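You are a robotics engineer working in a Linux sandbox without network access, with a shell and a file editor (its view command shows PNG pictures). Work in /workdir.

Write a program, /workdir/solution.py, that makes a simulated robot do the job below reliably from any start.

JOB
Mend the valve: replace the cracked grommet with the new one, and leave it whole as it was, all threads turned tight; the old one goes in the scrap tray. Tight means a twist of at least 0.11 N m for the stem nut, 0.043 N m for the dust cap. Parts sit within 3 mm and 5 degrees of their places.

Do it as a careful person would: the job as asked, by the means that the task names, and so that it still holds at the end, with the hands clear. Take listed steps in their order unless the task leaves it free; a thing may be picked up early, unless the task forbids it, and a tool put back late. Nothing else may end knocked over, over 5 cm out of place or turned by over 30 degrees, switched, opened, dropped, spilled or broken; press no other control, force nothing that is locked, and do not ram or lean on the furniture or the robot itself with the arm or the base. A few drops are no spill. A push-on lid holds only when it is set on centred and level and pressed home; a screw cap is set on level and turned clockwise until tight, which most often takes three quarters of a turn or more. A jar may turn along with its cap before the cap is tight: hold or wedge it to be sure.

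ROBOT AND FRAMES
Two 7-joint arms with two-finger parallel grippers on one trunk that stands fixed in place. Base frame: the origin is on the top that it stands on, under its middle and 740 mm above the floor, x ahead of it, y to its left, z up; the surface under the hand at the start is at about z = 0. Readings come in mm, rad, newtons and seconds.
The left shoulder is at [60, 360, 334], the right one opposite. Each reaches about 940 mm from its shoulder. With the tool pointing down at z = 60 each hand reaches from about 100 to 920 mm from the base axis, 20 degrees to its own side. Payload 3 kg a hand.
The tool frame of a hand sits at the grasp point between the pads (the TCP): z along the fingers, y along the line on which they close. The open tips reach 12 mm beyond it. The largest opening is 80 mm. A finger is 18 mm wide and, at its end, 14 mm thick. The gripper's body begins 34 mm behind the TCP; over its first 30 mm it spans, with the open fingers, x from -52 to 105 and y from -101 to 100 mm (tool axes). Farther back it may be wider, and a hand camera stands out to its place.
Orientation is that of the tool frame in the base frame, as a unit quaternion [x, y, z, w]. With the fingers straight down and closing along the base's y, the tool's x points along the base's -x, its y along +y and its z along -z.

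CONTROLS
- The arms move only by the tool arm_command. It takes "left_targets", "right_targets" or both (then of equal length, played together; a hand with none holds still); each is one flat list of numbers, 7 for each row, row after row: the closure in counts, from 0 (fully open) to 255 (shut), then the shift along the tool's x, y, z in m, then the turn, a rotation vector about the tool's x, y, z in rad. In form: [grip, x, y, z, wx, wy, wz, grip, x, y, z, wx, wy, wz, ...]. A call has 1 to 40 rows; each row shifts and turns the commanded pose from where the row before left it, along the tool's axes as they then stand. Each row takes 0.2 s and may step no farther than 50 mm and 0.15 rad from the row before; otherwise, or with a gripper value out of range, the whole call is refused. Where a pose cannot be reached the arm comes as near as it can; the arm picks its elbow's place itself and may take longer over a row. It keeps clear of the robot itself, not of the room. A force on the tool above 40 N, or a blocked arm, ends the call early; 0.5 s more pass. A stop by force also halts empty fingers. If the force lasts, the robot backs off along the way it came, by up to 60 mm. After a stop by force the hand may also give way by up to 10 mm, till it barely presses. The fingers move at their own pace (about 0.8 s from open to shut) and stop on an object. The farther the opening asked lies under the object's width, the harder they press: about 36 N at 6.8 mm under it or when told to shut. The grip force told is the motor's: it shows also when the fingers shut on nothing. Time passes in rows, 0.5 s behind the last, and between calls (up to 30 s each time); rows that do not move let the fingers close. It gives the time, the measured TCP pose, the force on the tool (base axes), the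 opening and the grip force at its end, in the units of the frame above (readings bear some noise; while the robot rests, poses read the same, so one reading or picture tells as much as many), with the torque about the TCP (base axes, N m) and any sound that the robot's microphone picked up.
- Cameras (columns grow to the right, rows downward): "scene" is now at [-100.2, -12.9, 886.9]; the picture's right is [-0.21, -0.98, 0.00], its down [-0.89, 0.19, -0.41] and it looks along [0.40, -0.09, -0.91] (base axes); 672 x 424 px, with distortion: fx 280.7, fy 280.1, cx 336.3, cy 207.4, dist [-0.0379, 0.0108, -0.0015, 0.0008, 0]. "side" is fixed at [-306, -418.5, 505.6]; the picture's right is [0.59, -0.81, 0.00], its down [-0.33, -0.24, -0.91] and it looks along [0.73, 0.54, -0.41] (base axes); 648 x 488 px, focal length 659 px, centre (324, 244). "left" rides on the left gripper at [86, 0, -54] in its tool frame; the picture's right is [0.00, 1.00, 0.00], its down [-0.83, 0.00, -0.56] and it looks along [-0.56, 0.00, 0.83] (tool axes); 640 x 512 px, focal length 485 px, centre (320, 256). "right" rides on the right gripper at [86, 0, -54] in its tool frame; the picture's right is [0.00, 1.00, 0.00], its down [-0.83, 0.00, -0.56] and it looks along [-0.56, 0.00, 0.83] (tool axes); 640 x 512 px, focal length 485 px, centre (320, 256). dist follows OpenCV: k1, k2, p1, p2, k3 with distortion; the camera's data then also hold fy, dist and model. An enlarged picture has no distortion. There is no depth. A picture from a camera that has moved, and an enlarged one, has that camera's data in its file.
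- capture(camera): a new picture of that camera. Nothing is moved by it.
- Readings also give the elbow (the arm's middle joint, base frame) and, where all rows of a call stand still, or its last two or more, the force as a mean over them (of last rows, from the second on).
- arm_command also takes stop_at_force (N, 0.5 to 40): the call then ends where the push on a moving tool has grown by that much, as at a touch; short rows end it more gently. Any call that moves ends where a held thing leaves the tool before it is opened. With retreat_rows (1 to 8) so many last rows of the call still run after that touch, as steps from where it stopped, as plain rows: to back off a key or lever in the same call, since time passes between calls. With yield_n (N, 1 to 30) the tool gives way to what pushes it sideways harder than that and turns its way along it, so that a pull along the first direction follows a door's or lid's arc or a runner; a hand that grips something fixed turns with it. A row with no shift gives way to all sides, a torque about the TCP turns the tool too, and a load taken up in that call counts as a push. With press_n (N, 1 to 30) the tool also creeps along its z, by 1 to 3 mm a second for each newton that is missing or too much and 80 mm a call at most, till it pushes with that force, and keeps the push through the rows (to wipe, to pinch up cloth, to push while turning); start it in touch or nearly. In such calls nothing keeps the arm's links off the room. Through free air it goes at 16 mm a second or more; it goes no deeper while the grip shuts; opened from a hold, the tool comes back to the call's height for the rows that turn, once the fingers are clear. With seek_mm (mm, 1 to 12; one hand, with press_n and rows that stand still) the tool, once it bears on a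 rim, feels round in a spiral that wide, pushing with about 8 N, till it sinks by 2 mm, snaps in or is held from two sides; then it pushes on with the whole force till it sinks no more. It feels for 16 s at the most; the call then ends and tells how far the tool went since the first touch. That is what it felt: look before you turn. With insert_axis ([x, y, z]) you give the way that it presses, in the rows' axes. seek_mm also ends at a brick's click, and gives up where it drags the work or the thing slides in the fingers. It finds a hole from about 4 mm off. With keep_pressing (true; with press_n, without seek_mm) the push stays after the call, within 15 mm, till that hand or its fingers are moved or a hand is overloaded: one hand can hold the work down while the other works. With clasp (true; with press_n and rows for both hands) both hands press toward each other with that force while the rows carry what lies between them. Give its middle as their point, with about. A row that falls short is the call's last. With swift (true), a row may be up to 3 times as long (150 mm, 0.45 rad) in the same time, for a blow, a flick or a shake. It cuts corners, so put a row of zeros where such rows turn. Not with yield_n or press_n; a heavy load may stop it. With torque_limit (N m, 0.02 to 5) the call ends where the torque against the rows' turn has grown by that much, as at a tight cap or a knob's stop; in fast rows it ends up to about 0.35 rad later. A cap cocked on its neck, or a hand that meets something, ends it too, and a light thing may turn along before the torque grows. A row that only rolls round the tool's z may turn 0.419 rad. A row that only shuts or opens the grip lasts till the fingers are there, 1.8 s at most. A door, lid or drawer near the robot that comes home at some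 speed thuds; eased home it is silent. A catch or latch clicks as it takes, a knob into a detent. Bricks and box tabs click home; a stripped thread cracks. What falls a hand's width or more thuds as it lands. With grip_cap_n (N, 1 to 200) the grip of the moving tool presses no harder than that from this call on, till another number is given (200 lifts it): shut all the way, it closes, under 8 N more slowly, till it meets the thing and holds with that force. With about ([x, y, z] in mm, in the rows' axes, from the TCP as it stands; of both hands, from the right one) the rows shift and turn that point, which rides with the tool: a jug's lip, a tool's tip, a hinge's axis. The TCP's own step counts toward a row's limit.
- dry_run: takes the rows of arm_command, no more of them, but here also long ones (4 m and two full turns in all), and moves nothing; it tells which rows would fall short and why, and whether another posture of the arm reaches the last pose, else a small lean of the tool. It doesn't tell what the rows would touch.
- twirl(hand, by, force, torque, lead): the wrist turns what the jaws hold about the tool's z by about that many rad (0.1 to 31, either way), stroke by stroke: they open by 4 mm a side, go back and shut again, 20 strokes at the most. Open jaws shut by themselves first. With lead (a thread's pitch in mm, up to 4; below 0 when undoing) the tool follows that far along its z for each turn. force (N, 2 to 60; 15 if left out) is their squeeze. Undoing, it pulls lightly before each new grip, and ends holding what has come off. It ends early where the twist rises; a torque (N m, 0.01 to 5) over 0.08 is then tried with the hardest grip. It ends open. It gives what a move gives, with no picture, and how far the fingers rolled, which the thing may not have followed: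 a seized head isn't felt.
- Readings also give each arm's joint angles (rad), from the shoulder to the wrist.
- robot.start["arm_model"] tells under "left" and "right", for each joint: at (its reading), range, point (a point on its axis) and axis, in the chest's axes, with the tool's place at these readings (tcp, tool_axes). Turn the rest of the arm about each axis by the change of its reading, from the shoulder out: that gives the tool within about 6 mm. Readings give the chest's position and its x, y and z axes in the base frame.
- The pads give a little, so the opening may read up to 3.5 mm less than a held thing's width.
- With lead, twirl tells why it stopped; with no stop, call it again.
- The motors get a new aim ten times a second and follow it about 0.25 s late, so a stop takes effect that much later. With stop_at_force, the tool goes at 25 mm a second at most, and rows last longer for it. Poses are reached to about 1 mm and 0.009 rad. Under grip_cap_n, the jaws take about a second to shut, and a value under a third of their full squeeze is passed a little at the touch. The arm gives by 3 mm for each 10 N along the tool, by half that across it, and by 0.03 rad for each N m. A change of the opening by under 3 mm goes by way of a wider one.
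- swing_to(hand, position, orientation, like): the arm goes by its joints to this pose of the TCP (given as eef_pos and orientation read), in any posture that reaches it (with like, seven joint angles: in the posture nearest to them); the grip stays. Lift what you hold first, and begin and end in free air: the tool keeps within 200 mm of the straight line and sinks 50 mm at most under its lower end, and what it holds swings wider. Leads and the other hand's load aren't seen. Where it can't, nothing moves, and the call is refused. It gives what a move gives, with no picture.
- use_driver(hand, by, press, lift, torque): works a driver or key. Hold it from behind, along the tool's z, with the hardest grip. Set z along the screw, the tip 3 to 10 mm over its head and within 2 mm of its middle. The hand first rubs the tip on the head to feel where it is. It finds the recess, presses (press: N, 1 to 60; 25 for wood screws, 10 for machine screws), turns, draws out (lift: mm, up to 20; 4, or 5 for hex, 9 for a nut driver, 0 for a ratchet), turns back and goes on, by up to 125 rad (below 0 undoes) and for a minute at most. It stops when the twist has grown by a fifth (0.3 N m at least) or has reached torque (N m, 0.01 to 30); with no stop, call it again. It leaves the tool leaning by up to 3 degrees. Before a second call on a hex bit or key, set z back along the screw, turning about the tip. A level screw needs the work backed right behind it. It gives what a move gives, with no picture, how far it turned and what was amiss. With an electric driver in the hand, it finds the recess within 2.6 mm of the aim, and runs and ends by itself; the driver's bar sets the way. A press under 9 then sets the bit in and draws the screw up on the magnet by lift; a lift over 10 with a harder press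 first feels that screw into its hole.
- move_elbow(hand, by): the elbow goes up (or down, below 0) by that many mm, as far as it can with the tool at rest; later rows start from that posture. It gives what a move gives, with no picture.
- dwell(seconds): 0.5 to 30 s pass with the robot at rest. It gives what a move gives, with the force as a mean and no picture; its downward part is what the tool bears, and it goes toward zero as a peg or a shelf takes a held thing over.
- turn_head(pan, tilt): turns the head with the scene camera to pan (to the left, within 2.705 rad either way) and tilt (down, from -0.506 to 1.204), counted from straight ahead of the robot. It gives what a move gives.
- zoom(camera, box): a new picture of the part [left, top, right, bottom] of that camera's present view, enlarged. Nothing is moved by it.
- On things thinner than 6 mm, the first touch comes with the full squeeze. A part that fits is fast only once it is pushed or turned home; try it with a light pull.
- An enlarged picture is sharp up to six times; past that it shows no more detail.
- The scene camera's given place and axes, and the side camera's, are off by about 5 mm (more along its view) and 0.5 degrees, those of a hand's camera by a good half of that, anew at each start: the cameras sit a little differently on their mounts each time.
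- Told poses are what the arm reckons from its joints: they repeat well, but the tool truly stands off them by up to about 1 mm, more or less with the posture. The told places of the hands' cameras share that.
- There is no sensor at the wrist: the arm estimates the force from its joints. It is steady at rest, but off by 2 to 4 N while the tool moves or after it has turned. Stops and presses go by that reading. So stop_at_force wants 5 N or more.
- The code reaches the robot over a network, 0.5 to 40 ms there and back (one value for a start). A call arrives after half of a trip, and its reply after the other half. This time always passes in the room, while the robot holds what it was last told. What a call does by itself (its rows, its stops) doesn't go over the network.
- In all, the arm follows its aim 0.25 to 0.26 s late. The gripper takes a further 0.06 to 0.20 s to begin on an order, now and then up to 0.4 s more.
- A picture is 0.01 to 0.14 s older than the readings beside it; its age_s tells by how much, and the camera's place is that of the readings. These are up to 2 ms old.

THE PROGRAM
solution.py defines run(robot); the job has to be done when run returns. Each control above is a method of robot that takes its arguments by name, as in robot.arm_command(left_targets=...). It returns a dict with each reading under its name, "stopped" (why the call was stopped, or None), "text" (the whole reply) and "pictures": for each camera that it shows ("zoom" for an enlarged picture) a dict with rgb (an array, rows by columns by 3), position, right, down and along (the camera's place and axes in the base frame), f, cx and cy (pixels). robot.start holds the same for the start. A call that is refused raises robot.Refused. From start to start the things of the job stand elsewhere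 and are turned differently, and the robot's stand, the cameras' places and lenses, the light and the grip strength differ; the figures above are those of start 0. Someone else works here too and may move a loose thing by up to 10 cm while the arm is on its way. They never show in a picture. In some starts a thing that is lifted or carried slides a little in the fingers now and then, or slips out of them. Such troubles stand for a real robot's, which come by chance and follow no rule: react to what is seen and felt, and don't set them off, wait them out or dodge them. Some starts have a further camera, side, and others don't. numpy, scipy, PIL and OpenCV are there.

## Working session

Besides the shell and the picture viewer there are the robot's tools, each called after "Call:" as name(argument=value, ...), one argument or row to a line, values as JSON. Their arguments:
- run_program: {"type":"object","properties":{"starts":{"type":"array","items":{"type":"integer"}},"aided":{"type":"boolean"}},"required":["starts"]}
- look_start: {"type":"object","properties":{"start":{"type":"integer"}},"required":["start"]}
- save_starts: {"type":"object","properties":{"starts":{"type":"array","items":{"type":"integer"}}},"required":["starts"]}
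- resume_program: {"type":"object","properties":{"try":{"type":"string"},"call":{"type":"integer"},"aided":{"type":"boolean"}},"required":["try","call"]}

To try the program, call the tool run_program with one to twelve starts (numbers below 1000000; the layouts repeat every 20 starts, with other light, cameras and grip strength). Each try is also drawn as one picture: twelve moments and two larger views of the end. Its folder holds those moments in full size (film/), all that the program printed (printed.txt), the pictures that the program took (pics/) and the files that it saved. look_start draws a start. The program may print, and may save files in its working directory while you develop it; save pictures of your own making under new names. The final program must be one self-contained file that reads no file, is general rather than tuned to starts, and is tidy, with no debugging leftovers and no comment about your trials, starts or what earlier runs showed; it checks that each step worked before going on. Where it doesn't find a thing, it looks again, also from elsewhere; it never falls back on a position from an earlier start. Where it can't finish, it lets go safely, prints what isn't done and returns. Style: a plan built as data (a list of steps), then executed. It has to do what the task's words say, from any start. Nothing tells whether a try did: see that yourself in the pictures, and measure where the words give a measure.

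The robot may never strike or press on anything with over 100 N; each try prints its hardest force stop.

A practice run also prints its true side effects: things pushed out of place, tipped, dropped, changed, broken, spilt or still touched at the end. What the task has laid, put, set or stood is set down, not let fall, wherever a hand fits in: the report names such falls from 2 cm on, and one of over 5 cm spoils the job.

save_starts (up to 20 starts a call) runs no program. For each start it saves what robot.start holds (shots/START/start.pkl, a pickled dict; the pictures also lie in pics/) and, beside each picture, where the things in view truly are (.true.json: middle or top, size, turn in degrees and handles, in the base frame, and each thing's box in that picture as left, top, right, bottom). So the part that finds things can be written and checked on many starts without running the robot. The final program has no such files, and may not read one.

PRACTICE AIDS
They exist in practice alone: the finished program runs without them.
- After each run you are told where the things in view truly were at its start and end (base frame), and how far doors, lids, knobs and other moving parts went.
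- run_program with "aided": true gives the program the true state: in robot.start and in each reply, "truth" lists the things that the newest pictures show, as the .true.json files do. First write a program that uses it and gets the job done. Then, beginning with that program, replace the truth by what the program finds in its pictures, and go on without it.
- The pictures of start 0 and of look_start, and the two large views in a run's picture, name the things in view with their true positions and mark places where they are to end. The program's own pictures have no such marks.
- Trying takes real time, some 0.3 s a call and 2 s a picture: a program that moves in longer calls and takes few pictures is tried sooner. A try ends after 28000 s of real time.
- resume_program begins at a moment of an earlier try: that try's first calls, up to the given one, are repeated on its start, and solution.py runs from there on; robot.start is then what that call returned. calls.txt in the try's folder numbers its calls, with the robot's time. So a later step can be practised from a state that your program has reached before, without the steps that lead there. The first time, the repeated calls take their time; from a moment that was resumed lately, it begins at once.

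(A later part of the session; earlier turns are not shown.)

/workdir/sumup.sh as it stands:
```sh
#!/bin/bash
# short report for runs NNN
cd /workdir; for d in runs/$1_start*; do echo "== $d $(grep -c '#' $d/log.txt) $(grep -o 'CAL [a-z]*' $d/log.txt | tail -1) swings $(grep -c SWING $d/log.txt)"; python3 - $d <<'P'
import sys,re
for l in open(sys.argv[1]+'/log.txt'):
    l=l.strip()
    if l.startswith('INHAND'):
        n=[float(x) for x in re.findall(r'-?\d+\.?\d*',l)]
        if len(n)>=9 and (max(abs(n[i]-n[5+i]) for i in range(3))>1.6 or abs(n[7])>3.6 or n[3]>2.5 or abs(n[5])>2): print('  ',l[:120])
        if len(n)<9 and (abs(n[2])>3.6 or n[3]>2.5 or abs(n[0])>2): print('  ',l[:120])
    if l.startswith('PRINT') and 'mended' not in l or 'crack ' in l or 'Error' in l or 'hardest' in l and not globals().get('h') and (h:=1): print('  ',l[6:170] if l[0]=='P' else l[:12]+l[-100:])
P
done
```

Call:
run_program(
  starts=[20,21,22,26,27,37],
  aided=true,
)

```text
start 20: the program ran to its end; ended at 1448 s after 1191 calls; force stops 3, the hardest at 40 N; side effects: none; picture: runs/027_start20/film.png
truly, at the start (base frame, mm): new grommet middle [287.0, -8.0, 20.0], turned -80.0 degrees; seat washer middle [250.0, 100.0, 68.0], turned -90.0 degrees; stem nut middle [250.0, 100.0, 78.0], turned -90.0 degrees; dust cap middle [250.0, 100.0, 97.0], turned -90.0 degrees; cracked grommet middle [250.0, 100.0, 62.0], turned -90.0 degrees; scrap top [270.0, -160.0, 4.0], turned -90.0 degrees; leaflet middle [472.0, 152.0, 133.0], turned -99.0 degrees; torch middle [560.0, -440.0, 22.0], turned -65.0 degrees; oil can middle [580.0, 650.0, 93.0], turned -70.0 degrees; peg stand middle [250.0, 300.0, 13.0], turned -90.0 degrees; scrap tray middle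 [270.0, -160.0, 14.0], turned -90.0 degrees
truly, at the end (base frame, mm): new grommet middle [250.0, 100.0, 62.0], turned -71.0 degrees; seat washer middle [250.0, 101.0, 68.0], turned -169.0 degrees; stem nut middle [250.0, 100.0, 78.0], turned -155.0 degrees; dust cap middle [250.0, 100.0, 97.0], turned -103.0 degrees; cracked grommet middle [288.0, -163.0, 8.0], turned -21.0 degrees; scrap top [270.0, -160.0, 4.0], turned -90.0 degrees; torch middle [560.0, -440.0, 22.0], turned -65.0 degrees; oil can middle [580.0, 650.0, 93.0], turned -70.0 degrees

start 21: the program ran to its end; ended at 293 s after 241 calls; force stops 0; side effects: none; picture: runs/027_start21/film.png
truly, at the start (base frame, mm): new grommet middle [180.0, 25.0, 20.0], turned -107.0 degrees; seat washer middle [250.0, 150.0, 68.0], turned -90.0 degrees; stem nut middle [250.0, 150.0, 78.0], turned -90.0 degrees; dust cap middle [250.0, 150.0, 97.0], turned -90.0 degrees; cracked grommet middle [250.0, 150.0, 62.0], turned -90.0 degrees; scrap top [270.0, -110.0, 4.0], turned -90.0 degrees; leaflet middle [469.0, 197.0, 133.0], turned -78.0 degrees; peg stand middle [250.0, 350.0, 13.0], turned -90.0 degrees; oil can middle [580.0, 700.0, 93.0], turned -70.0 degrees; scrap tray middle [270.0, -110.0, 14.0], turned -90.0 degrees
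truly, at the end (base frame, mm): new grommet middle [180.0, 25.0, 20.0], turned -107.0 degrees; seat washer middle [250.0, 150.0, 68.0], turned -90.0 degrees; stem nut middle [250.0, 150.0, 78.0], turned -90.0 degrees; dust cap middle [231.0, 138.0, 45.0], turned -123.0 degrees; cracked grommet middle [250.0, 150.0, 62.0], turned -90.0 degrees; scrap top [270.0, -110.0, 4.0], turned -90.0 degrees; torch middle [560.0, -390.0, 22.0], turned -65.0 degrees; oil can middle [580.0, 700.0, 93.0], turned -70.0 degrees; leaflet middle [469.0, 197.0, 133.0], turned -78.0 degrees; peg stand middle [250.0, 350.0, 13.0], turned -90.0 degrees

start 22: the program ran to its end; ended at 678 s after 517 calls; force stops 0; side effects: vr worn was dropped, not set down; picture: runs/027_start22/film.png
truly, at the start (base frame, mm): new grommet middle [167.0, 34.0, 20.0], turned -125.0 degrees; seat washer middle [200.0, 150.0, 68.0], turned -90.0 degrees; stem nut middle [200.0, 150.0, 78.0], turned -90.0 degrees; dust cap middle [200.0, 150.0, 97.0], turned -90.0 degrees; cracked grommet middle [200.0, 150.0, 62.0], turned -90.0 degrees; scrap top [220.0, -110.0, 4.0], turned -90.0 degrees; leaflet middle [429.0, 261.0, 133.0], turned -90.0 degrees; oil can middle [530.0, 701.0, 93.0], turned -70.0 degrees; peg stand middle [200.0, 350.0, 13.0], turned -90.0 degrees
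truly, at the end (base frame, mm): new grommet middle [167.0, 34.0, 20.0], turned -125.0 degrees; seat washer middle [295.0, 5.0, 2.0], turned -113.0 degrees; stem nut middle [235.0, 26.0, 8.0], turned 148.0 degrees; dust cap middle [115.0, 140.0, 7.0], turned 120.0 degrees; cracked grommet middle [238.0, -31.0, 4.0], turned -126.0 degrees; scrap top [220.0, -110.0, 4.0], turned -90.0 degrees; torch middle [510.0, -390.0, 22.0], turned -65.0 degrees; leaflet middle [429.0, 261.0, 133.0], turned -90.0 degrees; oil can middle [530.0, 701.0, 93.0], turned -70.0 degrees

start 26: the program ran to its end; ended at 1107 s after 1181 calls; force stops 0; side effects: none; picture: runs/027_start26/film.png
truly, at the start (base frame, mm): new grommet middle [320.0, -224.0, 20.0], turned -100.0 degrees; seat washer middle [250.0, 0.0, 68.0], turned -90.0 degrees; stem nut middle [250.0, 0.0, 78.0], turned -90.0 degrees; dust cap middle [250.0, 0.0, 97.0], turned -90.0 degrees; cracked grommet middle [250.0, 0.0, 62.0], turned -90.0 degrees; scrap top [195.0, -226.0, 4.0], turned 4.0 degrees; leaflet middle [420.0, 113.0, 133.0], turned -86.0 degrees; round peg block middle [320.0, -224.0, 13.0], turned -100.0 degrees; torch middle [560.0, -540.0, 22.0], turned -65.0 degrees; peg stand middle [250.0, 200.0, 13.0], turned -90.0 degrees
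truly, at the end (base frame, mm): new grommet middle [320.0, -224.0, 20.0], turned -100.0 degrees; seat washer middle [250.0, 0.0, 68.0], turned -90.0 degrees; stem nut middle [246.0, 1.0, 100.0], turned 75.0 degrees; dust cap middle [160.0, 46.0, 7.0], turned -82.0 degrees; cracked grommet middle [250.0, 0.0, 62.0], turned -90.0 degrees; scrap top [195.0, -226.0, 4.0], turned 4.0 degrees; oil can middle [580.0, 551.0, 93.0], turned -70.0 degrees; torch middle [560.0, -540.0, 22.0], turned -65.0 degrees

start 27: the program ran to its end; ended at 745 s after 746 calls; force stops 0; side effects: none; picture: runs/027_start27/film.png
truly, at the start (base frame, mm): new grommet middle [264.0, 75.0, 20.0], turned -77.0 degrees; seat washer middle [300.0, 200.0, 68.0], turned -90.0 degrees; stem nut middle [300.0, 200.0, 78.0], turned -90.0 degrees; dust cap middle [300.0, 200.0, 97.0], turned -90.0 degrees; cracked grommet middle [300.0, 200.0, 62.0], turned -90.0 degrees; scrap top [320.0, -60.0, 4.0], turned -90.0 degrees; leaflet middle [565.0, 220.0, 133.0], turned -83.0 degrees; scrap tray middle [320.0, -60.0, 14.0], turned -90.0 degrees; peg stand middle [300.0, 400.0, 13.0], turned -90.0 degrees; round peg block middle [264.0, 75.0, 13.0], turned -77.0 degrees; oil can middle [630.0, 751.0, 93.0], turned -70.0 degrees
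truly, at the end (base frame, mm): new grommet middle [264.0, 75.0, 20.0], turned -77.0 degrees; seat washer middle [270.0, 135.0, 7.0], turned 64.0 degrees; stem nut middle [210.0, 189.0, 8.0], turned 0.0 degrees; dust cap middle [331.0, 94.0, 7.0], turned -119.0 degrees; cracked grommet middle [300.0, 200.0, 62.0], turned -90.0 degrees; scrap top [320.0, -60.0, 4.0], turned -90.0 degrees; peg stand middle [300.0, 400.0, 13.0], turned -90.0 degrees; leaflet middle [565.0, 220.0, 133.0], turned -83.0 degrees; torch middle [610.0, -340.0, 22.0], turned -65.0 degrees

start 37: the program ran to its end; ended at 520 s after 385 calls; force stops 0; side effects: none; picture: runs/027_start37/film.png
truly, at the start (base frame, mm): new grommet middle [82.0, 110.0, 20.0], turned -115.0 degrees; seat washer middle [150.0, 200.0, 68.0], turned -90.0 degrees; stem nut middle [150.0, 200.0, 78.0], turned -90.0 degrees; dust cap middle [150.0, 200.0, 97.0], turned -90.0 degrees; cracked grommet middle [150.0, 200.0, 62.0], turned -90.0 degrees; scrap top [170.0, -60.0, 4.0], turned -90.0 degrees; leaflet middle [407.0, 139.0, 133.0], turned -95.0 degrees; oil can middle [480.0, 750.0, 93.0], turned -70.0 degrees; peg stand middle [150.0, 400.0, 13.0], turned -90.0 degrees
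truly, at the end (base frame, mm): new grommet middle [82.0, 110.0, 20.0], turned -115.0 degrees; seat washer middle [150.0, 200.0, 68.0], turned -90.0 degrees; stem nut middle [206.0, 152.0, 18.0], turned -133.0 degrees; dust cap middle [150.0, 60.0, 7.0], turned -88.0 degrees; cracked grommet middle [150.0, 200.0, 62.0], turned -90.0 degrees; scrap top [170.0, -60.0, 4.0], turned -90.0 degrees; torch middle [460.0, -340.0, 22.0], turned -65.0 degrees; oil can middle [480.0, 750.0, 93.0], turned -70.0 degrees
```

```bash
cd /workdir; ./sumup.sh 027 | uniq | cut -c1-160
```

```text
== runs/027_start20 740 CAL right swings 59
   DROP dust cap
   DROP stem nut
   take the stem nut off: the stem nut does not sit right between the fingers
   found stem nut <[189.45  79.17   7.5 ] tilt 180.0 spin 61 s 0.57> true (190, 80, 8, 90, 180) valve [250.  99.]
   take the stem nut off: the stem nut does not stand up
   found stem nut <[174.57  40.81   7.5 ] tilt 180.0 spin 31 s 0.55> true (175, 41, 8, 1, 180) valve [250.  99.]
   take the stem nut off: the stem nut has rolled away
   found stem nut <[199.46 -21.09   7.5 ] tilt 90.0 spin -265 s 0.45> true (200, -19, 8, -10, 90) valve [250.  99.]
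   DROP seat washer
   take the seat washer off: the seat washer does not sit right between the fingers
   found seat washer <[ 58.18 112.5    2.  ] tilt 0.0 spin 0 s 0.63> true (58, 113, 2, -136, 0) valve [250.  99.]
   DROP cracked grommet
   lay the cracked grommet in the scrap tray: the cracked grommet does not sit right between the fingers
   found cracked grommet stem true (250, 100, 62, -85, 0) valve [250.  99.]
   DROP new grommet
   fit the new grommet: the new grommet does not slide down the stem
   found new grommet stem true (250, 100, 62, -70, 0) valve [250.  99.]
   DROP seat washer
   fit the seat washer: the seat washer does not sit right between the fingers
   found seat washer <[213.3  -20.49   2.  ] tilt 0.0 spin 0 s 0.61> true (213, -20, 2, -167, 0) valve [250.  99.]
   DROP stem nut
   screw the stem nut tight: the stem nut does not sit right between the fingers
   found stem nut <[147.13  37.88   7.5 ] tilt 90.0 spin -109 s 0.46> true (147, 38, 8, -109, 90) valve [250.  99.]
   DROP dust cap
   screw the dust cap tight: the dust cap does not sit right between the fingers
   found dust cap <[164.83  99.54   6.5 ] tilt 0.0 spin 0 s 0.61> true (165, 100, 7, 92, 0) valve [250.  99.]
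== runs/027_start21 89 CAL right swings 47
   DROP dust cap
   take the dust cap off: the dust cap does not sit right between the fingers
   found dust cap <[230.33 138.09  45.03] tilt 0.0 spin 0 s 0.62> true (231, 138, 45, -123, 0) valve [250. 150.]
   take the dust cap off: there is no room for the hand at the dust cap
   found dust cap <[230.4  138.35  44.42] tilt 0.0 spin 0 s 0.62> true (231, 138, 45, -123, 0) valve [250. 150.]
   take the dust cap off: there is no room for the hand at the dust cap
   found dust cap <[230.6  138.07  44.88] tilt 0.0 spin 0 s 0.61> true (231, 138, 45, -123, 0) valve [250. 150.]
   take the dust cap off: there is no room for the hand at the dust cap
   found dust cap <[230.39 138.09  44.64] tilt 0.0 spin 0 s 0.61> true (231, 138, 45, -123, 0) valve [250. 150.]
   take the dust cap off: there is no room for the hand at the dust cap
   Not done: take the dust cap off; take the stem nut off; take the seat washer off; lay the cracked grommet in the scrap tray; fit the new grommet; fit the sea
== runs/027_start22 260 CAL right swings 55
   DROP dust cap
   take the dust cap off: the dust cap does not sit right between the fingers
   found dust cap <[234.96  24.34   6.5 ] tilt 0.0 spin 0 s 0.57> true (235, 24, 7, -138, 0) valve [200. 150.]
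   DROP stem nut
   take the stem nut off: the stem nut does not sit right between the fingers
   found stem nut <[115.59  80.8    7.5 ] tilt 0.0 spin -2 s 0.55> true (115, 81, 8, 28, 0) valve [200. 150.]
   DROP seat washer
   take the seat washer off: the seat washer does not sit right between the fingers
   found seat washer <[257.39  65.33   2.  ] tilt 0.0 spin 0 s 0.59> true (257, 66, 2, -144, 0) valve [200. 150.]
   take the seat washer off: there is no room for the hand at the seat washer
   found seat washer <[257.31  65.61   2.  ] tilt 0.0 spin 0 s 0.59> true (257, 66, 2, -144, 0) valve [200. 150.]
   DROP cracked grommet
   lay the cracked grommet in the scrap tray: the cracked grommet does not sit right between the fingers
   found cracked grommet <[237.98 -31.49   4.  ] tilt 0.0 spin 0 s 0.45> true (238, -31, 4, -126, 0) valve [200. 150.]
   lay the cracked grommet in the scrap tray: there is no room for the hand at the cracked grommet
   found cracked grommet <[237.85 -31.55   4.  ] tilt 0.0 spin 0 s 0.46> true (238, -31, 4, -126, 0) valve [200. 150.]
   lay the cracked grommet in the scrap tray: there is no room for the hand at the cracked grommet
   found cracked grommet <[237.73 -31.72   4.  ] tilt 0.0 spin 0 s 0.46> true (238, -31, 4, -126, 0) valve [200. 150.]
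   lay the cracked grommet in the scrap tray: there is no room for the hand at the cracked grommet
   found cracked grommet <[237.68 -31.72   4.  ] tilt 0.0 spin 0 s 0.46> true (238, -31, 4, -126, 0) valve [200. 150.]
   lay the cracked grommet in the scrap tray: there is no room for the hand at the cracked grommet
   Not done: lay the cracked grommet in the scrap tray; fit the new grommet; fit the seat washer; screw the stem nut tight; screw the dust cap tight; see that t
== runs/027_start26 311 CAL left swings 130
   DROP dust cap
   take the dust cap off: the dust cap does not sit right between the fingers
   found dust cap <[163.58  -2.67   6.5 ] tilt 0.0 spin 0 s 0.65> true (164, -3, 7, -82, 0) valve [250.  -0.]
   DROP stem nut
   take the stem nut off: the stem nut does not sit right between the fingers
   found stem nut None true (246, 1, 100, 75, 39) valve [250.  -0.]
   take the stem nut off: the stem nut is nowhere to be seen
   found stem nut <[230.76 -28.53  35.09] tilt 90.0 spin -79 s 0.30> true (246, 1, 100, 75, 39) valve [250.  -0.]
   take the stem nut off: there is no room for the hand at the stem nut
   found stem nut None true (246, 1, 100, 75, 39) valve [250.  -0.]
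   take the stem nut off: the stem nut is nowhere to be seen
   found stem nut <[ 319.9  -223.73   17.26] tilt 0.0 spin 34 s 0.34> true (246, 1, 100, 75, 39) valve [250.  -0.]
   take the stem nut off: the stem nut is not where it was
   Not done: take the stem nut off; take the seat washer off; lay the cracked grommet in the scrap tray; fit the new grommet; fit the seat washer; screw the ste
== runs/027_start27 268 CAL right swings 78
   DROP dust cap
   take the dust cap off: the dust cap does not sit right between the fingers
   found dust cap <[220.01 130.63   6.5 ] tilt 0.0 spin 0 s 0.60> true (220, 131, 7, -118, 0) valve [300. 200.]
   DROP stem nut
   take the stem nut off: the stem nut does not sit right between the fingers
   found stem nut <[191.64  89.23   7.5 ] tilt 0.0 spin -0 s 0.53> true (192, 89, 8, 90, 0) valve [300. 200.]
   DROP seat washer
   take the seat washer off: the seat washer does not sit right between the fingers
   found seat washer <[270.39 135.25   5.57] tilt 0.0 spin 0 s 0.30> true (270, 135, 7, 64, 142) valve [300. 200.]
   take the seat washer off: there is no room for the hand at the seat washer
   found seat washer <[270.03 134.71   6.39] tilt 0.0 spin 0 s 0.30> true (270, 135, 7, 64, 142) valve [300. 200.]
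   take the seat washer off: there is no room for the hand at the seat washer
   found seat washer None true (270, 135, 7, 64, 142) valve [300. 200.]
   take the seat washer off: the seat washer is nowhere to be seen
   found seat washer <[309.98  -0.25   9.5 ] tilt 90.0 spin -178 s 0.39> true (270, 135, 7, 64, 142) valve [300. 200.]
   take the seat washer off: there is no room for the hand at the seat washer
   Not done: take the seat washer off; lay the cracked grommet in the scrap tray; fit the new grommet; fit the seat washer; screw the stem nut tight; screw the 
== runs/027_start37 213 CAL right swings 49
   DROP dust cap
   take the dust cap off: the dust cap does not sit right between the fingers
   found dust cap <[174.95 100.4    6.5 ] tilt 0.0 spin 0 s 0.58> true (175, 100, 7, -87, 0) valve [150. 200.]
   DROP stem nut
   take the stem nut off: the stem nut does not sit right between the fingers
   found stem nut <[206.07 152.41  16.87] tilt 0.0 spin 17 s 0.58> true (206, 152, 18, -133, 0) valve [150. 200.]
   take the stem nut off: there is no room for the hand at the stem nut
   found stem nut <[206.11 152.42  17.01] tilt 0.0 spin 17 s 0.58> true (206, 152, 18, -133, 0) valve [150. 200.]
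   take the stem nut off: there is no room for the hand at the stem nut
   found stem nut <[205.92 152.44  17.18] tilt 0.0 spin 17 s 0.58> true (206, 152, 18, -133, 0) valve [150. 200.]
   take the stem nut off: there is no room for the hand at the stem nut
   found stem nut <[205.95 152.43  17.18] tilt 0.0 spin 17 s 0.58> true (206, 152, 18, -133, 0) valve [150. 200.]
   take the stem nut off: there is no room for the hand at the stem nut
   Not done: take the stem nut off; take the seat washer off; lay the cracked grommet in the scrap tray; fit the new grommet; fit the seat washer; screw the ste
```

```bash
cd /workdir && ls && cat build.sh && wc -l src/*.py && cat src/a_head.py
```

```text
build.sh
dev
ed.py
final.py
fits.sh
last.sh
mont.py
pics
runs
shots
solution.py
src
start0
sumup.sh
#!/bin/bash
cd /workdir; cat src/[a-z]_*.py > final.py; if [ "$1" = final ]; then cp final.py solution.py; else cat final.py dev/hooks.py $@ > solution.py; fi; python3 -c "import ast;ast.parse(open('solution.py').read())"; wc -l final.py
  158 src/a_head.py
  223 src/b_see.py
  254 src/c_arm.py
  625 src/d_job.py
 1260 total
"""Mend the valve in the vise: swap its cracked grommet for the new one.

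One arm strips the stem, parks the good parts on the table, lays the old grommet in the
scrap tray and builds the valve up again. Lengths are in mm, angles in degrees, forces in N.
"""
from contextlib import suppress
from dataclasses import dataclass, field, replace
from functools import cached_property
from itertools import groupby, islice, product

import cv2
import numpy as np
from scipy.ndimage import map_coordinates
from scipy.optimize import least_squares, minimize
from scipy.spatial.transform import Rotation


class Trouble(Exception):
    """A step did not work out; it may be tried again."""


# ---------------------------------------------------------------- the things of the job

@dataclass(frozen=True)
class Part:
    name: str
    colour: str
    rings: tuple          # its outline from the underside up: (radius, height, corners)
    bores: tuple          # radius of the hole in its underside and in its top
    width: float          # between the pads
    seat: float           # height of its underside on the whole valve
    hold: float           # the TCP grips it this far over its underside
    pitch: float = 0      # of its thread
    thread: float = 0     # from where its thread takes down to its seat
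    spread: float = 0     # how far its faces force the jaws apart once it is tight

    @property
    def height(self):
        return self.rings[-1][1]

    @property
    def has_flats(self):
        return self.rings[-1][2] != ROUND


ROUND = 48
GROMMET = ((8.0, 0, ROUND), (8.5, 1, ROUND), (8.5, 7, ROUND), (8.0, 8, ROUND))
OLD = Part("cracked grommet", "brown", GROMMET, (4.9, 4.9), width=17, seat=58, hold=12)
NEW = Part("new grommet", "black", GROMMET, (4.9, 4.9), width=17, seat=58, hold=12)
WASHER = Part("seat washer", "gold", ((9.5, 0, ROUND), (9.5, 3.3, ROUND), (9.0, 4, ROUND)),
              (4.95, 4.95), width=19, seat=66, hold=10.5)
NUT = Part("stem nut", "grey", ((7.5, 0, ROUND), (8.66, 4, 6), (8.66, 15, 6)),
           (4.9, 4.9), width=15, seat=70, hold=15, pitch=1.05, thread=7, spread=0.9)
CAP = Part("dust cap", "red", ((6.3, 0, ROUND), (6.35, 9, ROUND), (5.2, 13, ROUND)),
           (3.9, 0), width=12, seat=90, hold=13, pitch=0.8, thread=3, spread=0.35)

STEM_TOP, JAW_TOP = 100, 34
# Plate, jaws, valve body, spindle, its bearing and its handle: from x to x, half width and height, round the stem.
VISE = ((-40, 60, 57, 8), (-29, 29, 36, JAW_TOP), (-6, 6, 34, 50), (29, 80, 4, 24), (46, 58, 13, 30), (74, 80, 32, 23))
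TRAY_SIZE, TRAY_RIM, TRAY_FLOOR = (120, 90), 28, 4
BOARD, PEG_SHOULDER, PEG_TOP = 10, 16, 26
TIP = 12                  # the finger tips reach this far beyond the TCP
TRAVEL = 128              # a TCP this high carries a part over everything on the bench
X, Y, Z = np.eye(3)


# ---------------------------------------------------------------- geometry

def turn(axis, degrees=1):
    return Rotation.from_rotvec(np.radians(degrees) * np.asarray(axis)).as_matrix()


def wrap(degrees, period=360):
    return (degrees + period / 2) % period - period / 2


def heading(vector):
    return np.degrees(np.arctan2(vector[1], vector[0]))


def at_height(point, z):
    return np.array([point[0], point[1], z], float)


def apart(a, b):
    """The distance between two points as seen from above."""
    return np.linalg.norm(np.asarray(a)[..., :2] - np.asarray(b)[..., :2], axis=-1)


def ring(radius, z, corners=ROUND):
    angles = np.arange(corners) * 2 * np.pi / corners
    return np.stack([radius * np.cos(angles), radius * np.sin(angles), np.full(corners, float(z))], 1)


def slab(back, front, half, z):
    """Points all over a level rectangle."""
    xs, ys = (np.linspace(low, high, int((high - low) / 4) + 2) for low, high in ((back, front), (-half, half)))
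    return np.array([(x, y, z) for x in xs for y in ys])


@dataclass
class Stance:
    """A pose of the tool: pointing down, turned by yaw, and then leaning by a rotation vector."""
    point: np.ndarray
    yaw: float
    lean: np.ndarray = field(default_factory=lambda: np.zeros(3))

    @property
    def axes(self):
        return turn(self.lean) @ turn(Z, self.yaw) @ turn(Y, 180)

    def raised(self, by):
        return replace(self, point=self.point + by * Z)

    def leaning(self, degrees):
        """The stance, leaning about the line on which the fingers close."""
        return replace(self, lean=degrees * turn(Z, self.yaw) @ Y)

    def toward(self, other, share):
        return Stance(*(a + share * (b - a) for a, b in zip(vars(self).values(), vars(other).values())))


@dataclass
class Pose:
    """Where a part is: its middle, and its axes (z from underside to top, y across two flats)."""
    middle: np.ndarray
    axes: np.ndarray
    score: float = 0.0

    @property
    def tilt(self):
        return np.degrees(np.arccos(np.clip(self.axes[2, 2], -1, 1)))

    @property
    def spin(self):
        return heading(self.axes[:, 1]) - 90


def standing(part, point, floor, spin=0):
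    return Pose(at_height(point, floor + part.height / 2), turn(Z, spin))


def spins(part):
    return range(0, 60, 10) if part.has_flats else (0,)


def depth(part, axes):
    """How far the part's lowest point lies under its middle."""
    return -min((ring(radius, z - part.height / 2, corners) @ axes[2]).min() for radius, z, corners in part.rings)


def resting(part, point, floor):
    """All the ways in which a part can lie on a level floor."""
    ways = [turn(Z, spin) @ turn(Y, over) for spin in spins(part) for over in ((0, 180) if part.pitch else (0,))]
    ways += [turn(Z, way) @ turn(X, 90) for way in range(0, 360 if part.pitch else 180, 15)]
    return [Pose(at_height(point, floor + depth(part, axes)), axes) for axes in ways]
```

```bash
cd /workdir && cat src/b_see.py
```

```text
# ---------------------------------------------------------------- pictures

def disc(size):
    return cv2.getStructuringElement(cv2.MORPH_ELLIPSE, (size, size))


def blobs(mask, least=1):
    """The pixels (column, row) of each patch of a mask, the largest first."""
    count, labels, stats, _ = cv2.connectedComponentsWithStats(mask.astype(np.uint8))
    order = sorted(range(1, count), key=lambda k: -stats[k, cv2.CC_STAT_AREA])
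    return [np.argwhere(labels == k)[:, ::-1] for k in order if stats[k, cv2.CC_STAT_AREA] >= least]


class View:
    """A picture with its camera. mount is the camera's shift and turn off its told place."""

    def __init__(self, picture, mount=np.zeros(6)):
        told = np.array([picture["right"], picture["down"], picture["along"]], float).T
        self.picture = picture
        self.rgb = picture["rgb"]
        self.eye = np.asarray(picture["position"]) + told @ mount[:3]
        self.axes = told @ turn(mount[3:])
        self.focal = picture["f"]
        self.centre = np.array([picture["cx"], picture["cy"]]) - 0.5
        self.size = np.array(self.rgb.shape[1::-1])

    def project(self, points):
        local = (np.asarray(points) - self.eye) @ self.axes
        return self.centre + self.focal * local[..., :2] / np.maximum(local[..., 2:], 1)

    def ground(self, pixels, z):
        """The points at height z that these pixels show."""
        flat = (np.asarray(pixels) - self.centre) / self.focal
        rays = flat @ self.axes[:, :2].T + self.axes[:, 2]
        return self.eye + rays * (z - self.eye[2]) / rays[..., 2:]

    def scale(self, point):
        """Pixels to the millimetre at that point."""
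        return self.focal / np.linalg.norm(point - self.eye)

    def sample(self, mask, points):
        """The mask's value where the points show; nothing outside the picture."""
        pixels = np.moveaxis(self.project(points), -1, 0)
        return map_coordinates(mask.astype(np.uint8), pixels[::-1], order=0) > 0

    @cached_property
    def colours(self):
        """A mask for each colour of the job, with the grey of the table as the white balance."""
        rgb = cv2.GaussianBlur(self.rgb.astype(np.float32), (0, 0), 1.0) + 1
        value = rgb.max(2)
        dull = (rgb.min(2) > 0.75 * value) & (value > 0.8 * value.mean())
        grey = np.median(rgb[dull], 0) if dull.mean() > 0.03 else np.full(3, value.mean(), np.float32)
        hue, saturation, value = cv2.split(cv2.cvtColor(rgb / grey, cv2.COLOR_RGB2HSV))

        def tint(middle, half, least):
            return (np.abs(wrap(hue - middle)) < half) & (saturation > least) & (value > 0.15)

        return {"red": tint(0, 12, 0.55), "brown": tint(18, 12, 0.35) & (value < 1.1),
                "wood": tint(28, 9, 0.35) & (value > 0.6), "gold": tint(43, 9, 0.55),
                "yellow": tint(48, 9, 0.7), "blue": tint(215, 25, 0.4),
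                "black": (value < 0.5) & (saturation * value < 0.1),
                "grey": (saturation < 0.3) & (value > 0.3), "vivid": saturation * value > 0.2}

    @cached_property
    def slopes(self):
        """For each pixel: its edge's strength, and that times the cosine and sine of twice its direction."""
        smooth = cv2.GaussianBlur(np.sqrt(self.rgb.astype(np.float32) + 4), (0, 0), 1.2)
        across, down = cv2.Sobel(smooth, -1, 1, 0), cv2.Sobel(smooth, -1, 0, 1)
        return [part.sum(2) for part in (across ** 2 + down ** 2, across ** 2 - down ** 2, 2 * across * down)]

    def edges(self, blur):
        """The directions of the edges, faint ones counting like strong ones."""
        strength, cosine, sine = self.slopes
        norm = cv2.dilate(strength, np.ones((5, 5))) + 12 * np.median(strength) + 0.05
        return cv2.GaussianBlur(np.dstack([cosine / norm, sine / norm]), (0, 0), max(blur, 0.7))

    @cached_property
    def bare(self):
        """The bare table: the largest patch without colour or edges."""
        strength = self.slopes[0]
        plain = (strength < max(1.5, 12 * np.median(strength))) & self.colours["grey"] & ~self.colours["vivid"]
        mask = np.zeros(plain.shape, np.uint8)
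        for patch in blobs(cv2.erode(plain.astype(np.uint8), disc(7)))[:1]:
            mask[patch[:, 1], patch[:, 0]] = 1
        return cv2.dilate(mask, disc(11)) > 0


# ---------------------------------------------------------------- finding parts by their edges

def outline(view, part, pose):
    """The closed lines that a part shows: its silhouette first, then the end that faces the camera."""
    def drawn(radius, z, corners=ROUND):
        return view.project(pose.middle + ring(radius, z - part.height / 2, corners) @ pose.axes.T)

    points = np.concatenate([drawn(*each) for each in part.rings])
    lines = [points[cv2.convexHull(points.astype(np.float32), returnPoints=False).ravel()]]
    toward = view.eye - pose.middle
    facing = pose.axes[:, 2] @ toward / np.linalg.norm(toward)
    if abs(facing) > 0.15:
        end = -1 if facing > 0 else 0
        lines.append(drawn(*part.rings[end]))
        if part.bores[end]:
            lines.append(drawn(part.bores[end], part.rings[end][1]))
    return lines


def stencil(view, part, pose):
    """Pixels along the outline, and the weights with which the edges there count toward a match."""
    pixels, steps = [], []
    for line in outline(view, part, pose):
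        line = np.append(line, line[:1], 0) @ [1, 1j]
        way = np.append(0, np.cumsum(np.abs(np.diff(line))))
        even = np.interp(np.linspace(0, way[-1], 161), way, line)
        pixels.append((even[1:] + even[:-1]) / 2)
        steps.append(np.diff(even))
    pixels, steps = np.concatenate(pixels), np.concatenate(steps)
    weights = -steps ** 2 / (np.abs(steps) + 1e-9) / np.abs(steps).sum()
    return np.stack([pixels.real, pixels.imag], 1), np.stack([weights.real, weights.imag], 1)


def agreement(view, edges, part, pose):
    pixels, weights = stencil(view, part, pose)
    return sum(map_coordinates(edges[..., k], pixels.T[::-1], order=1) @ weights[:, k] for k in (0, 1))


def slide(view, edges, part, pose, reach):
    """Shift a pose, level and by up to reach, to where its outline meets the most edges."""
    pixels, weights = stencil(view, part, pose)
    pixels = np.rint(pixels).astype(int)
    corner = pixels.min(0)
    size = pixels.max(0) - corner + 1
    pattern = np.zeros((size[1], size[0], 2), np.float32)
    np.add.at(pattern, (pixels[:, 1] - corner[1], pixels[:, 0] - corner[0]), weights)
    margin = int(reach * view.scale(pose.middle)) + 1
    cut = np.float32([[1, 0, margin - corner[0]], [0, 1, margin - corner[1]]])
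    window = cv2.warpAffine(edges, cut, tuple(int(side) for side in size + 2 * margin))
    _, score, _, best = cv2.minMaxLoc(cv2.matchTemplate(window, pattern, cv2.TM_CCORR))
    return Pose(view.ground(view.project(pose.middle) + best - margin, pose.middle[2]), pose.axes, score)


def polish(view, part, pose, shifts, turns=()):
    """The best pose near the given one, free to shift along and turn about the given axes."""
    def moved(by):
        swing = sum((5 * amount * axis for amount, axis in zip(by[len(shifts):], turns)), np.zeros(3))
        return Pose(pose.middle + by[:len(shifts)] @ np.array(shifts), turn(swing) @ pose.axes)

    count = len(shifts) + len(turns)
    by = np.zeros(count)
    for blur, step in ((0.3, 0.6), (0.12, 0.25)):
        edges = view.edges(blur * view.scale(pose.middle))
        options = {"initial_simplex": by + step * np.eye(count + 1, count), "xatol": 0.02, "fatol": 1e-3}
        best = minimize(lambda x: -agreement(view, edges, part, moved(x)), by, method="Nelder-Mead", options=options)
        by = best.x
    found = moved(by)
    found.score = -best.fun
    return found


def tinted(view, part, pose):
    """The share of the part's silhouette that has its colour."""
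    inside = np.zeros(view.rgb.shape[:2], np.uint8)
    cv2.fillConvexPoly(inside, np.rint(outline(view, part, pose)[0]).astype(np.int32), 1)
    return (view.colours[part.colour] & (inside > 0)).sum() / max(inside.sum(), 1)


def recognise(view, part, guesses, reach, shifts=(X, Y), turns=(), least=0.22):
    """The pose of the part near one of the guesses, or None if the picture does not show it there."""
    edges = view.edges(0.35 * view.scale(guesses[0].middle))
    rough = sorted((slide(view, edges, part, guess, reach) for guess in guesses), key=lambda pose: -pose.score)
    likely = islice((pose for pose in rough if tinted(view, part, pose) > 0.3), 3)
    found = [polish(view, part, pose, shifts, (*turns, Z) if part.has_flats or 45 < pose.tilt < 135 else turns)
             for pose in likely]
    return max((pose for pose in found if pose.score > least), key=lambda pose: pose.score, default=None)


# ---------------------------------------------------------------- finding the large things

def find_valve(view):
    """The stem's axis: a red cap over a blue vise that has bare table round it, unlike its printed pictures."""
    def likeness(point):
        vise = np.concatenate([ring(radius, 20) for radius in (30, 38, 46)]) + at_height(point, 0)
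        round_it = np.concatenate([ring(radius, 0) for radius in (85, 95)]) + at_height(point, 0)
        return view.sample(view.colours["blue"], vise).mean() * view.sample(view.bare, round_it).mean()

    caps = [view.ground(patch.mean(0), CAP.seat + CAP.height / 2) for patch in blobs(view.colours["red"], 12)]
    best = max(caps, key=likeness, default=None)
    return best if best is not None and likeness(best) > 0.25 else None


def find_vise(view, valve):
    """Points all over the top of the vise, turned so that its plate covers the most blue."""
    foot, plate = at_height(valve, 0), slab(*VISE[0])
    axes = max((turn(Z, yaw) for yaw in range(0, 360, 2)),
               key=lambda axes: view.sample(view.colours["blue"], foot + plate @ axes.T).mean())
    return foot + np.concatenate([slab(*box) for box in VISE]) @ axes.T


def find_block(view):
    """The middle of the small round wooden block on whose peg the new grommet waits."""
    def likeness(point):
        def share(mask, radius, z):
            return view.sample(mask, at_height(point, 0) + ring(radius, z)).mean()

        wood = view.colours["wood"]
        if share(view.bare, 40, 0) == 0 or share(wood, 6, PEG_SHOULDER + NEW.height) > 0.5:
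            return 0
        return share(wood, 19, BOARD) - share(wood, 40, 0)

    woods = [view.ground(cv2.minEnclosingCircle(patch)[0], BOARD) for patch in blobs(view.colours["wood"], 100)]
    best = max(woods, key=likeness, default=None)
    return best if best is not None and likeness(best) > 0.7 else None


def find_tray(view):
    """The middle of the yellow tray and its axes, x along its length; the score is the share of it in view."""
    for patch in blobs(cv2.morphologyEx(view.colours["yellow"].astype(np.uint8), cv2.MORPH_OPEN, disc(3)), 300)[:1]:
        middle, size, angle = cv2.minAreaRect(view.ground(patch, TRAY_RIM)[:, :2].astype(np.float32))
        share = min(max(size) / TRAY_SIZE[0], min(size) / TRAY_SIZE[1])
        if share > 0.35:
            return Pose(at_height(middle, TRAY_FLOOR), turn(Z, angle if size[0] > size[1] else angle + 90), share)
    return None
```

```bash
cd /workdir && cat src/c_arm.py
```

```text
# ---------------------------------------------------------------- the robot

class Camera:
    def __init__(self, robot, name):
        self.robot, self.name = robot, name
        self.first = robot.start["pictures"][name]
        self.mount = np.zeros(6)

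    def view(self, picture):
        return View(picture, self.mount)

    def capture(self):
        return self.view(self.robot.capture(camera=self.name)["pictures"][self.name])

    def zoom(self, local, half):
        """An enlarged picture, half wide to each side of a point that is given in the camera's axes."""
        whole = View(self.first)
        size = whole.size * np.clip(2 * half * whole.focal / local[2] / whole.size[0], 1 / 6, 1)
        corner = np.clip(whole.centre + whole.focal * local[:2] / local[2] - size / 2, 0, whole.size - size)
        box = [int(round(edge)) for edge in (*corner, *(corner + size))]
        return self.view(self.robot.zoom(camera=self.name, box=box)["pictures"]["zoom"])


class HandCamera(Camera):
    """Its place is reckoned from the tool's pose, so that what it finds and where the hand goes agree."""

    def __init__(self, arm):
        super().__init__(arm.robot, arm.side)
        first = View(self.first)
        self.arm, self.eye, self.axes = arm, (first.eye - arm.point) @ arm.axes, arm.axes.T @ first.axes

    def view(self, picture):
        right, down, along = (self.arm.axes @ self.axes).T
        position = self.arm.point + self.arm.axes @ self.eye
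        return super().view(dict(picture, position=position, right=right, down=down, along=along))

    def look(self, point, half=40):
        return self.zoom(((point - self.arm.point) @ self.arm.axes - self.eye) @ self.axes, half)


class Arm:
    WRIST = 135             # how far the wrist is turned to either side of its middle
    HAND = 207              # from the wrist to the TCP
    NEAREST, FARTHEST = 295, 780

    def __init__(self, robot, side):
        self.robot, self.side = robot, side
        self.sense = 1 if side == "right" else -1
        self.shoulder = np.add(robot.start["arm_model"][side]["point"][0], robot.start["chest position"])
        self.read(robot.start)
        self.opening, self.easy_joints = self.width, self.joints
        self.camera = HandCamera(self)

    def read(self, reply):
        self.point = np.array(reply[f"{self.side}_eef_pos"], float)
        self.axes = Rotation.from_quat(reply[f"{self.side}_orientation"]).as_matrix()
        self.joints = np.array(reply[f"{self.side}_joint angles"])
        self.width = reply[f"{self.side}_width"]
        self.stopped = reply["stopped"]
        middle = self.mid_yaw(self.point)
        self.yaw = middle + wrap(heading(self.axes[:, 1]) - 90 - middle)
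        lean = Rotation.from_matrix(self.axes @ Stance(self.point, self.yaw).axes.T).as_rotvec(degrees=True)
        self.stance = Stance(self.point, self.yaw, lean)

    # ---- what it reaches

    def ease(self, point):
        """How far a point lies within the ring that this arm works in."""
        distance = apart(point, self.shoulder)
        return np.minimum(distance - self.NEAREST, self.FARTHEST - distance)

    def mid_yaw(self, point):
        """The tool's yaw over this point when the wrist is in the middle of its range."""
        return heading(point - self.shoulder) + 45 * self.sense

    def yaws(self, point, base=None, period=15):
        """The yaws base + n * period that the wrist can take over this point, the nearest first."""
        middle = self.mid_yaw(point)
        every = middle + wrap((self.yaw if base is None else base) - middle, period) + period * np.arange(-24, 25)
        return sorted(every[np.abs(every - middle) <= self.WRIST], key=lambda yaw: abs(yaw - self.yaw))

    @staticmethod
    def closest(point):
        """How near to the shoulder the bent elbow brings an upright tool at this point's height."""
        return 88 + np.sqrt(max(0, 232 ** 2 - (point[2] - 127) ** 2))

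    def at(self, point, yaw):
        """The tool at this point: upright, or leaning outward where the elbow cannot bend far enough."""
        distance = apart(point, self.shoulder)
        lean = np.degrees(np.arcsin(np.clip((self.closest(point) - distance) / self.HAND, 0, 0.5)))
        return Stance(point, yaw, lean * np.cross(Z, point - self.shoulder) / distance)

    def over(self, stance):
        return self.at(at_height(stance.point, max(stance.point[2], TRAVEL)), stance.yaw)

    def reaches(self, *stances):
        """Whether the arm gets from here over the first stance and then through all of them."""
        if any(apart(each.point - self.HAND * each.axes[:, 2], self.shoulder) < self.closest(each.point) - 3 for each in stances):
            return False
        way = [self.stance, self.over(self.stance), self.over(stances[0]), *stances]
        rows = [row for start, goal in zip(way, way[1:]) for row in self.line(goal, 150, 45, start)]
        return "fall short" not in self.robot.dry_run(**self.targets(rows))["text"]

    def sector(self, *points):
        """The ends of the widest range of yaws through which the tool can turn at all these points."""
        def free(yaw):
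            return self.reaches(*(Stance(point, yaw) for point in points))

        runs = [list(yaws) for good, yaws in groupby(sorted(self.yaws(points[0], period=10)), free) if good]
        widest = max(runs, key=len, default=[0])
        if widest[-1] - widest[0] < 70:
            raise Trouble("the hand has no room to turn")
        return np.array([widest[0] + 4, widest[-1] - 4])

    # ---- rows

    def row(self, shift=(0, 0, 0), swing=(0, 0, 0)):
        return [[round(255 * max(0, 1 - self.opening / 80)), *(np.asarray(shift) / 1000), *swing]]

    def jaws(self, opening):
        self.opening = opening
        return self.row()

    def rise(self, distance):
        return self.row(np.round(distance * Z @ self.axes, 1))

    def roll(self, degrees):
        """Rows that turn the tool on the spot, anticlockwise as seen from above."""
        count = int(np.ceil(abs(degrees) / 23))
        return self.row(swing=(0, 0, -np.radians(degrees) / max(count, 1))) * count

    def line(self, goal, step, swing=8, start=None):
        """Rows that take the tool straight to a stance; their shifts count in tenths of a millimetre."""
        start = start or self.stance
        turning = abs(goal.yaw - start.yaw) + np.linalg.norm(goal.lean - start.lean)
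        count = int(max(np.linalg.norm(goal.point - start.point) / step, turning / swing)) + 1
        rows, point, axes = [], start.point, start.axes
        for following in (start.toward(goal, k / count) for k in range(1, count + 1)):
            shift = np.round((following.point - point) @ axes, 1)
            rows += self.row(shift, Rotation.from_matrix(axes.T @ following.axes).as_rotvec())
            point, axes = point + axes @ shift, following.axes
        return rows

    def targets(self, rows):
        return {f"{self.side}_targets": [float(number) for row in rows for number in row]}

    # ---- moves

    def send(self, rows, **options):
        """Play rows; tells whether all were played. A stop that was not asked for is trouble."""
        for first in range(0, len(rows), 40):
            self.read(self.robot.arm_command(**self.targets(rows[first:first + 40]), **options))
            if self.stopped and "stop_at_force" not in options:
                raise Trouble(self.stopped)
            if self.stopped:
                return False
        return True

    def move(self, goal, step=40):
        self.send(self.line(goal, step))

    def settle(self, goal, step=40, within=0.7):
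        """Move, and take up what the arm fell short by."""
        for _ in range(3):
            self.move(goal, step)
            short = np.linalg.norm(goal.point - self.point)
            if not within < short < 12:
                break
        if short > 3:
            raise Trouble(f"the {self.side} arm does not reach {np.round(goal.point)}")

    def feel(self, goal, step=0.5, force=5):
        """Creep toward a stance; tells whether something was touched on the way."""
        return not self.send(self.line(goal, step), stop_at_force=force)

    def grip(self, squeeze):
        self.send(self.jaws(0), grip_cap_n=squeeze)

    def lift(self, z=TRAVEL):
        if self.point[2] < z - 5:
            self.move(self.at(at_height(self.point, z), self.yaw), step=25)

    def rest(self):
        """Stand aside, high up and out of the head camera's view."""
        place = at_height(self.shoulder + [370, -140 * self.sense, 0], 380)
        if np.linalg.norm(place - self.point) > 20:
            self.lift(place[2])
            self.move(Stance(place, self.mid_yaw(place)))

    def swivel(self, angle):
        """Turn the shoulder against the upper arm (rad), in steps so small that the tool stays where it is."""
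        count = int(abs(angle) / 0.35) + 1
        pose = {"position": self.point.tolist(), "orientation": Rotation.from_matrix(self.axes).as_quat().tolist()}
        with suppress(self.robot.Refused):
            for _ in range(count):
                like = self.joints + np.array([1, 0, -1, 0, 0, 0, 0]) * angle / count
                self.read(self.robot.swing_to(hand=self.side, like=like.tolist(), **pose))

    def make_way(self, point):
        """Turn the shoulder's narrow side to a point close by, where the other hand is to work."""
        if apart(point, self.shoulder) < 300:
            self.swivel(-np.radians(heading(point - self.shoulder)) - self.joints[0])


class Bench:
    """How high things stand on the table and where it is free, as far as the head camera shows it."""
    STEP = 5

    def __init__(self, view, valve, block, arms):
        xs, ys = np.arange(-40, 620, self.STEP), np.arange(-480, 540, self.STEP)
        grid = np.stack([*np.meshgrid(xs, ys, indexing="ij"), np.zeros((len(xs), len(ys)))], -1)

        def near(mask, distance):
            return cv2.dilate(mask.astype(np.uint8), disc(2 * distance // self.STEP + 1)) > 0

        def shows(colour, z):
            return view.sample(view.colours[colour], grid + z * Z)

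        robot = np.any([apart(grid, 0 * Z) < 110] + [apart(grid, arm.shoulder) < 225 for arm in arms], 0)
        bare = view.sample(view.bare, grid)
        large = near(~near(bare, 15), 15)
        vise = near(shows("blue", 0), 35) & (apart(grid, valve) < 85) & ~near(shows("yellow", 0), 5)
        other = large & ~(robot | vise | near(shows("wood", 0) | shows("yellow", 0), 15))
        # What is not known is taken to rise like the leaflet, steeply from its near foot.
        ramp = np.zeros(bare.shape)
        for k in range(len(xs)):
            ramp[k] = ~bare[k] * (ramp[k - 1] + 1.8 * self.STEP * other[k])
        boards = near(shows("wood", BOARD), 5) & large
        on_block = np.zeros_like(bare) if block is None else apart(grid, block) < 40
        tall = cv2.dilate(np.minimum(ramp, 280) * other, disc(3))
        grid[..., 2] = np.maximum(tall, np.select([boards & on_block, boards], [BOARD, PEG_TOP]))
        self.tops, self.tall = grid[grid[..., 2] > 0], grid[tall > 0]
        free = ~near(~bare, 35) & ~robot & (grid[..., 0] > 110)
        self.free = grid[free]
        self.cramped = (near(tall > 60, 120) * 60 + near(robot, 50) * 60)[free]


def tip_depth(stance):
    """How far the lowest corner of the finger tips lies under the TCP."""
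    return np.abs(stance.axes[2]) @ [9, 27, TIP]


def clearance(tops, stance, opening):
    """The least distance between the gripper and the tops of the things round it."""
    half = opening / 2
    # Fingers, body, camera and wrist as boxes in the tool's axes: two corners in x and |y|, and the end in z.
    boxes = [((-9, half), (9, half + 15), TIP), ((-10, half), (10, half + 19), 2), ((-11, half), (11, half + 25), -9),
             ((-25, 0), (25, 103), -34), ((-54, 0), (112, 20), -43), ((-48, 0), (48, 103), -95), ((-80, 0), (80, 80), -130)]
    local = (tops[apart(tops, stance.point) < 300] - stance.point) @ stance.axes
    flat = np.stack([local[:, 0], np.abs(local[:, 1])], 1)
    return min(np.hypot(apart(flat, np.clip(flat, low, high)), np.maximum(local[:, 2] - end, 0)).min(initial=99)
               for low, high, end in boxes)
```

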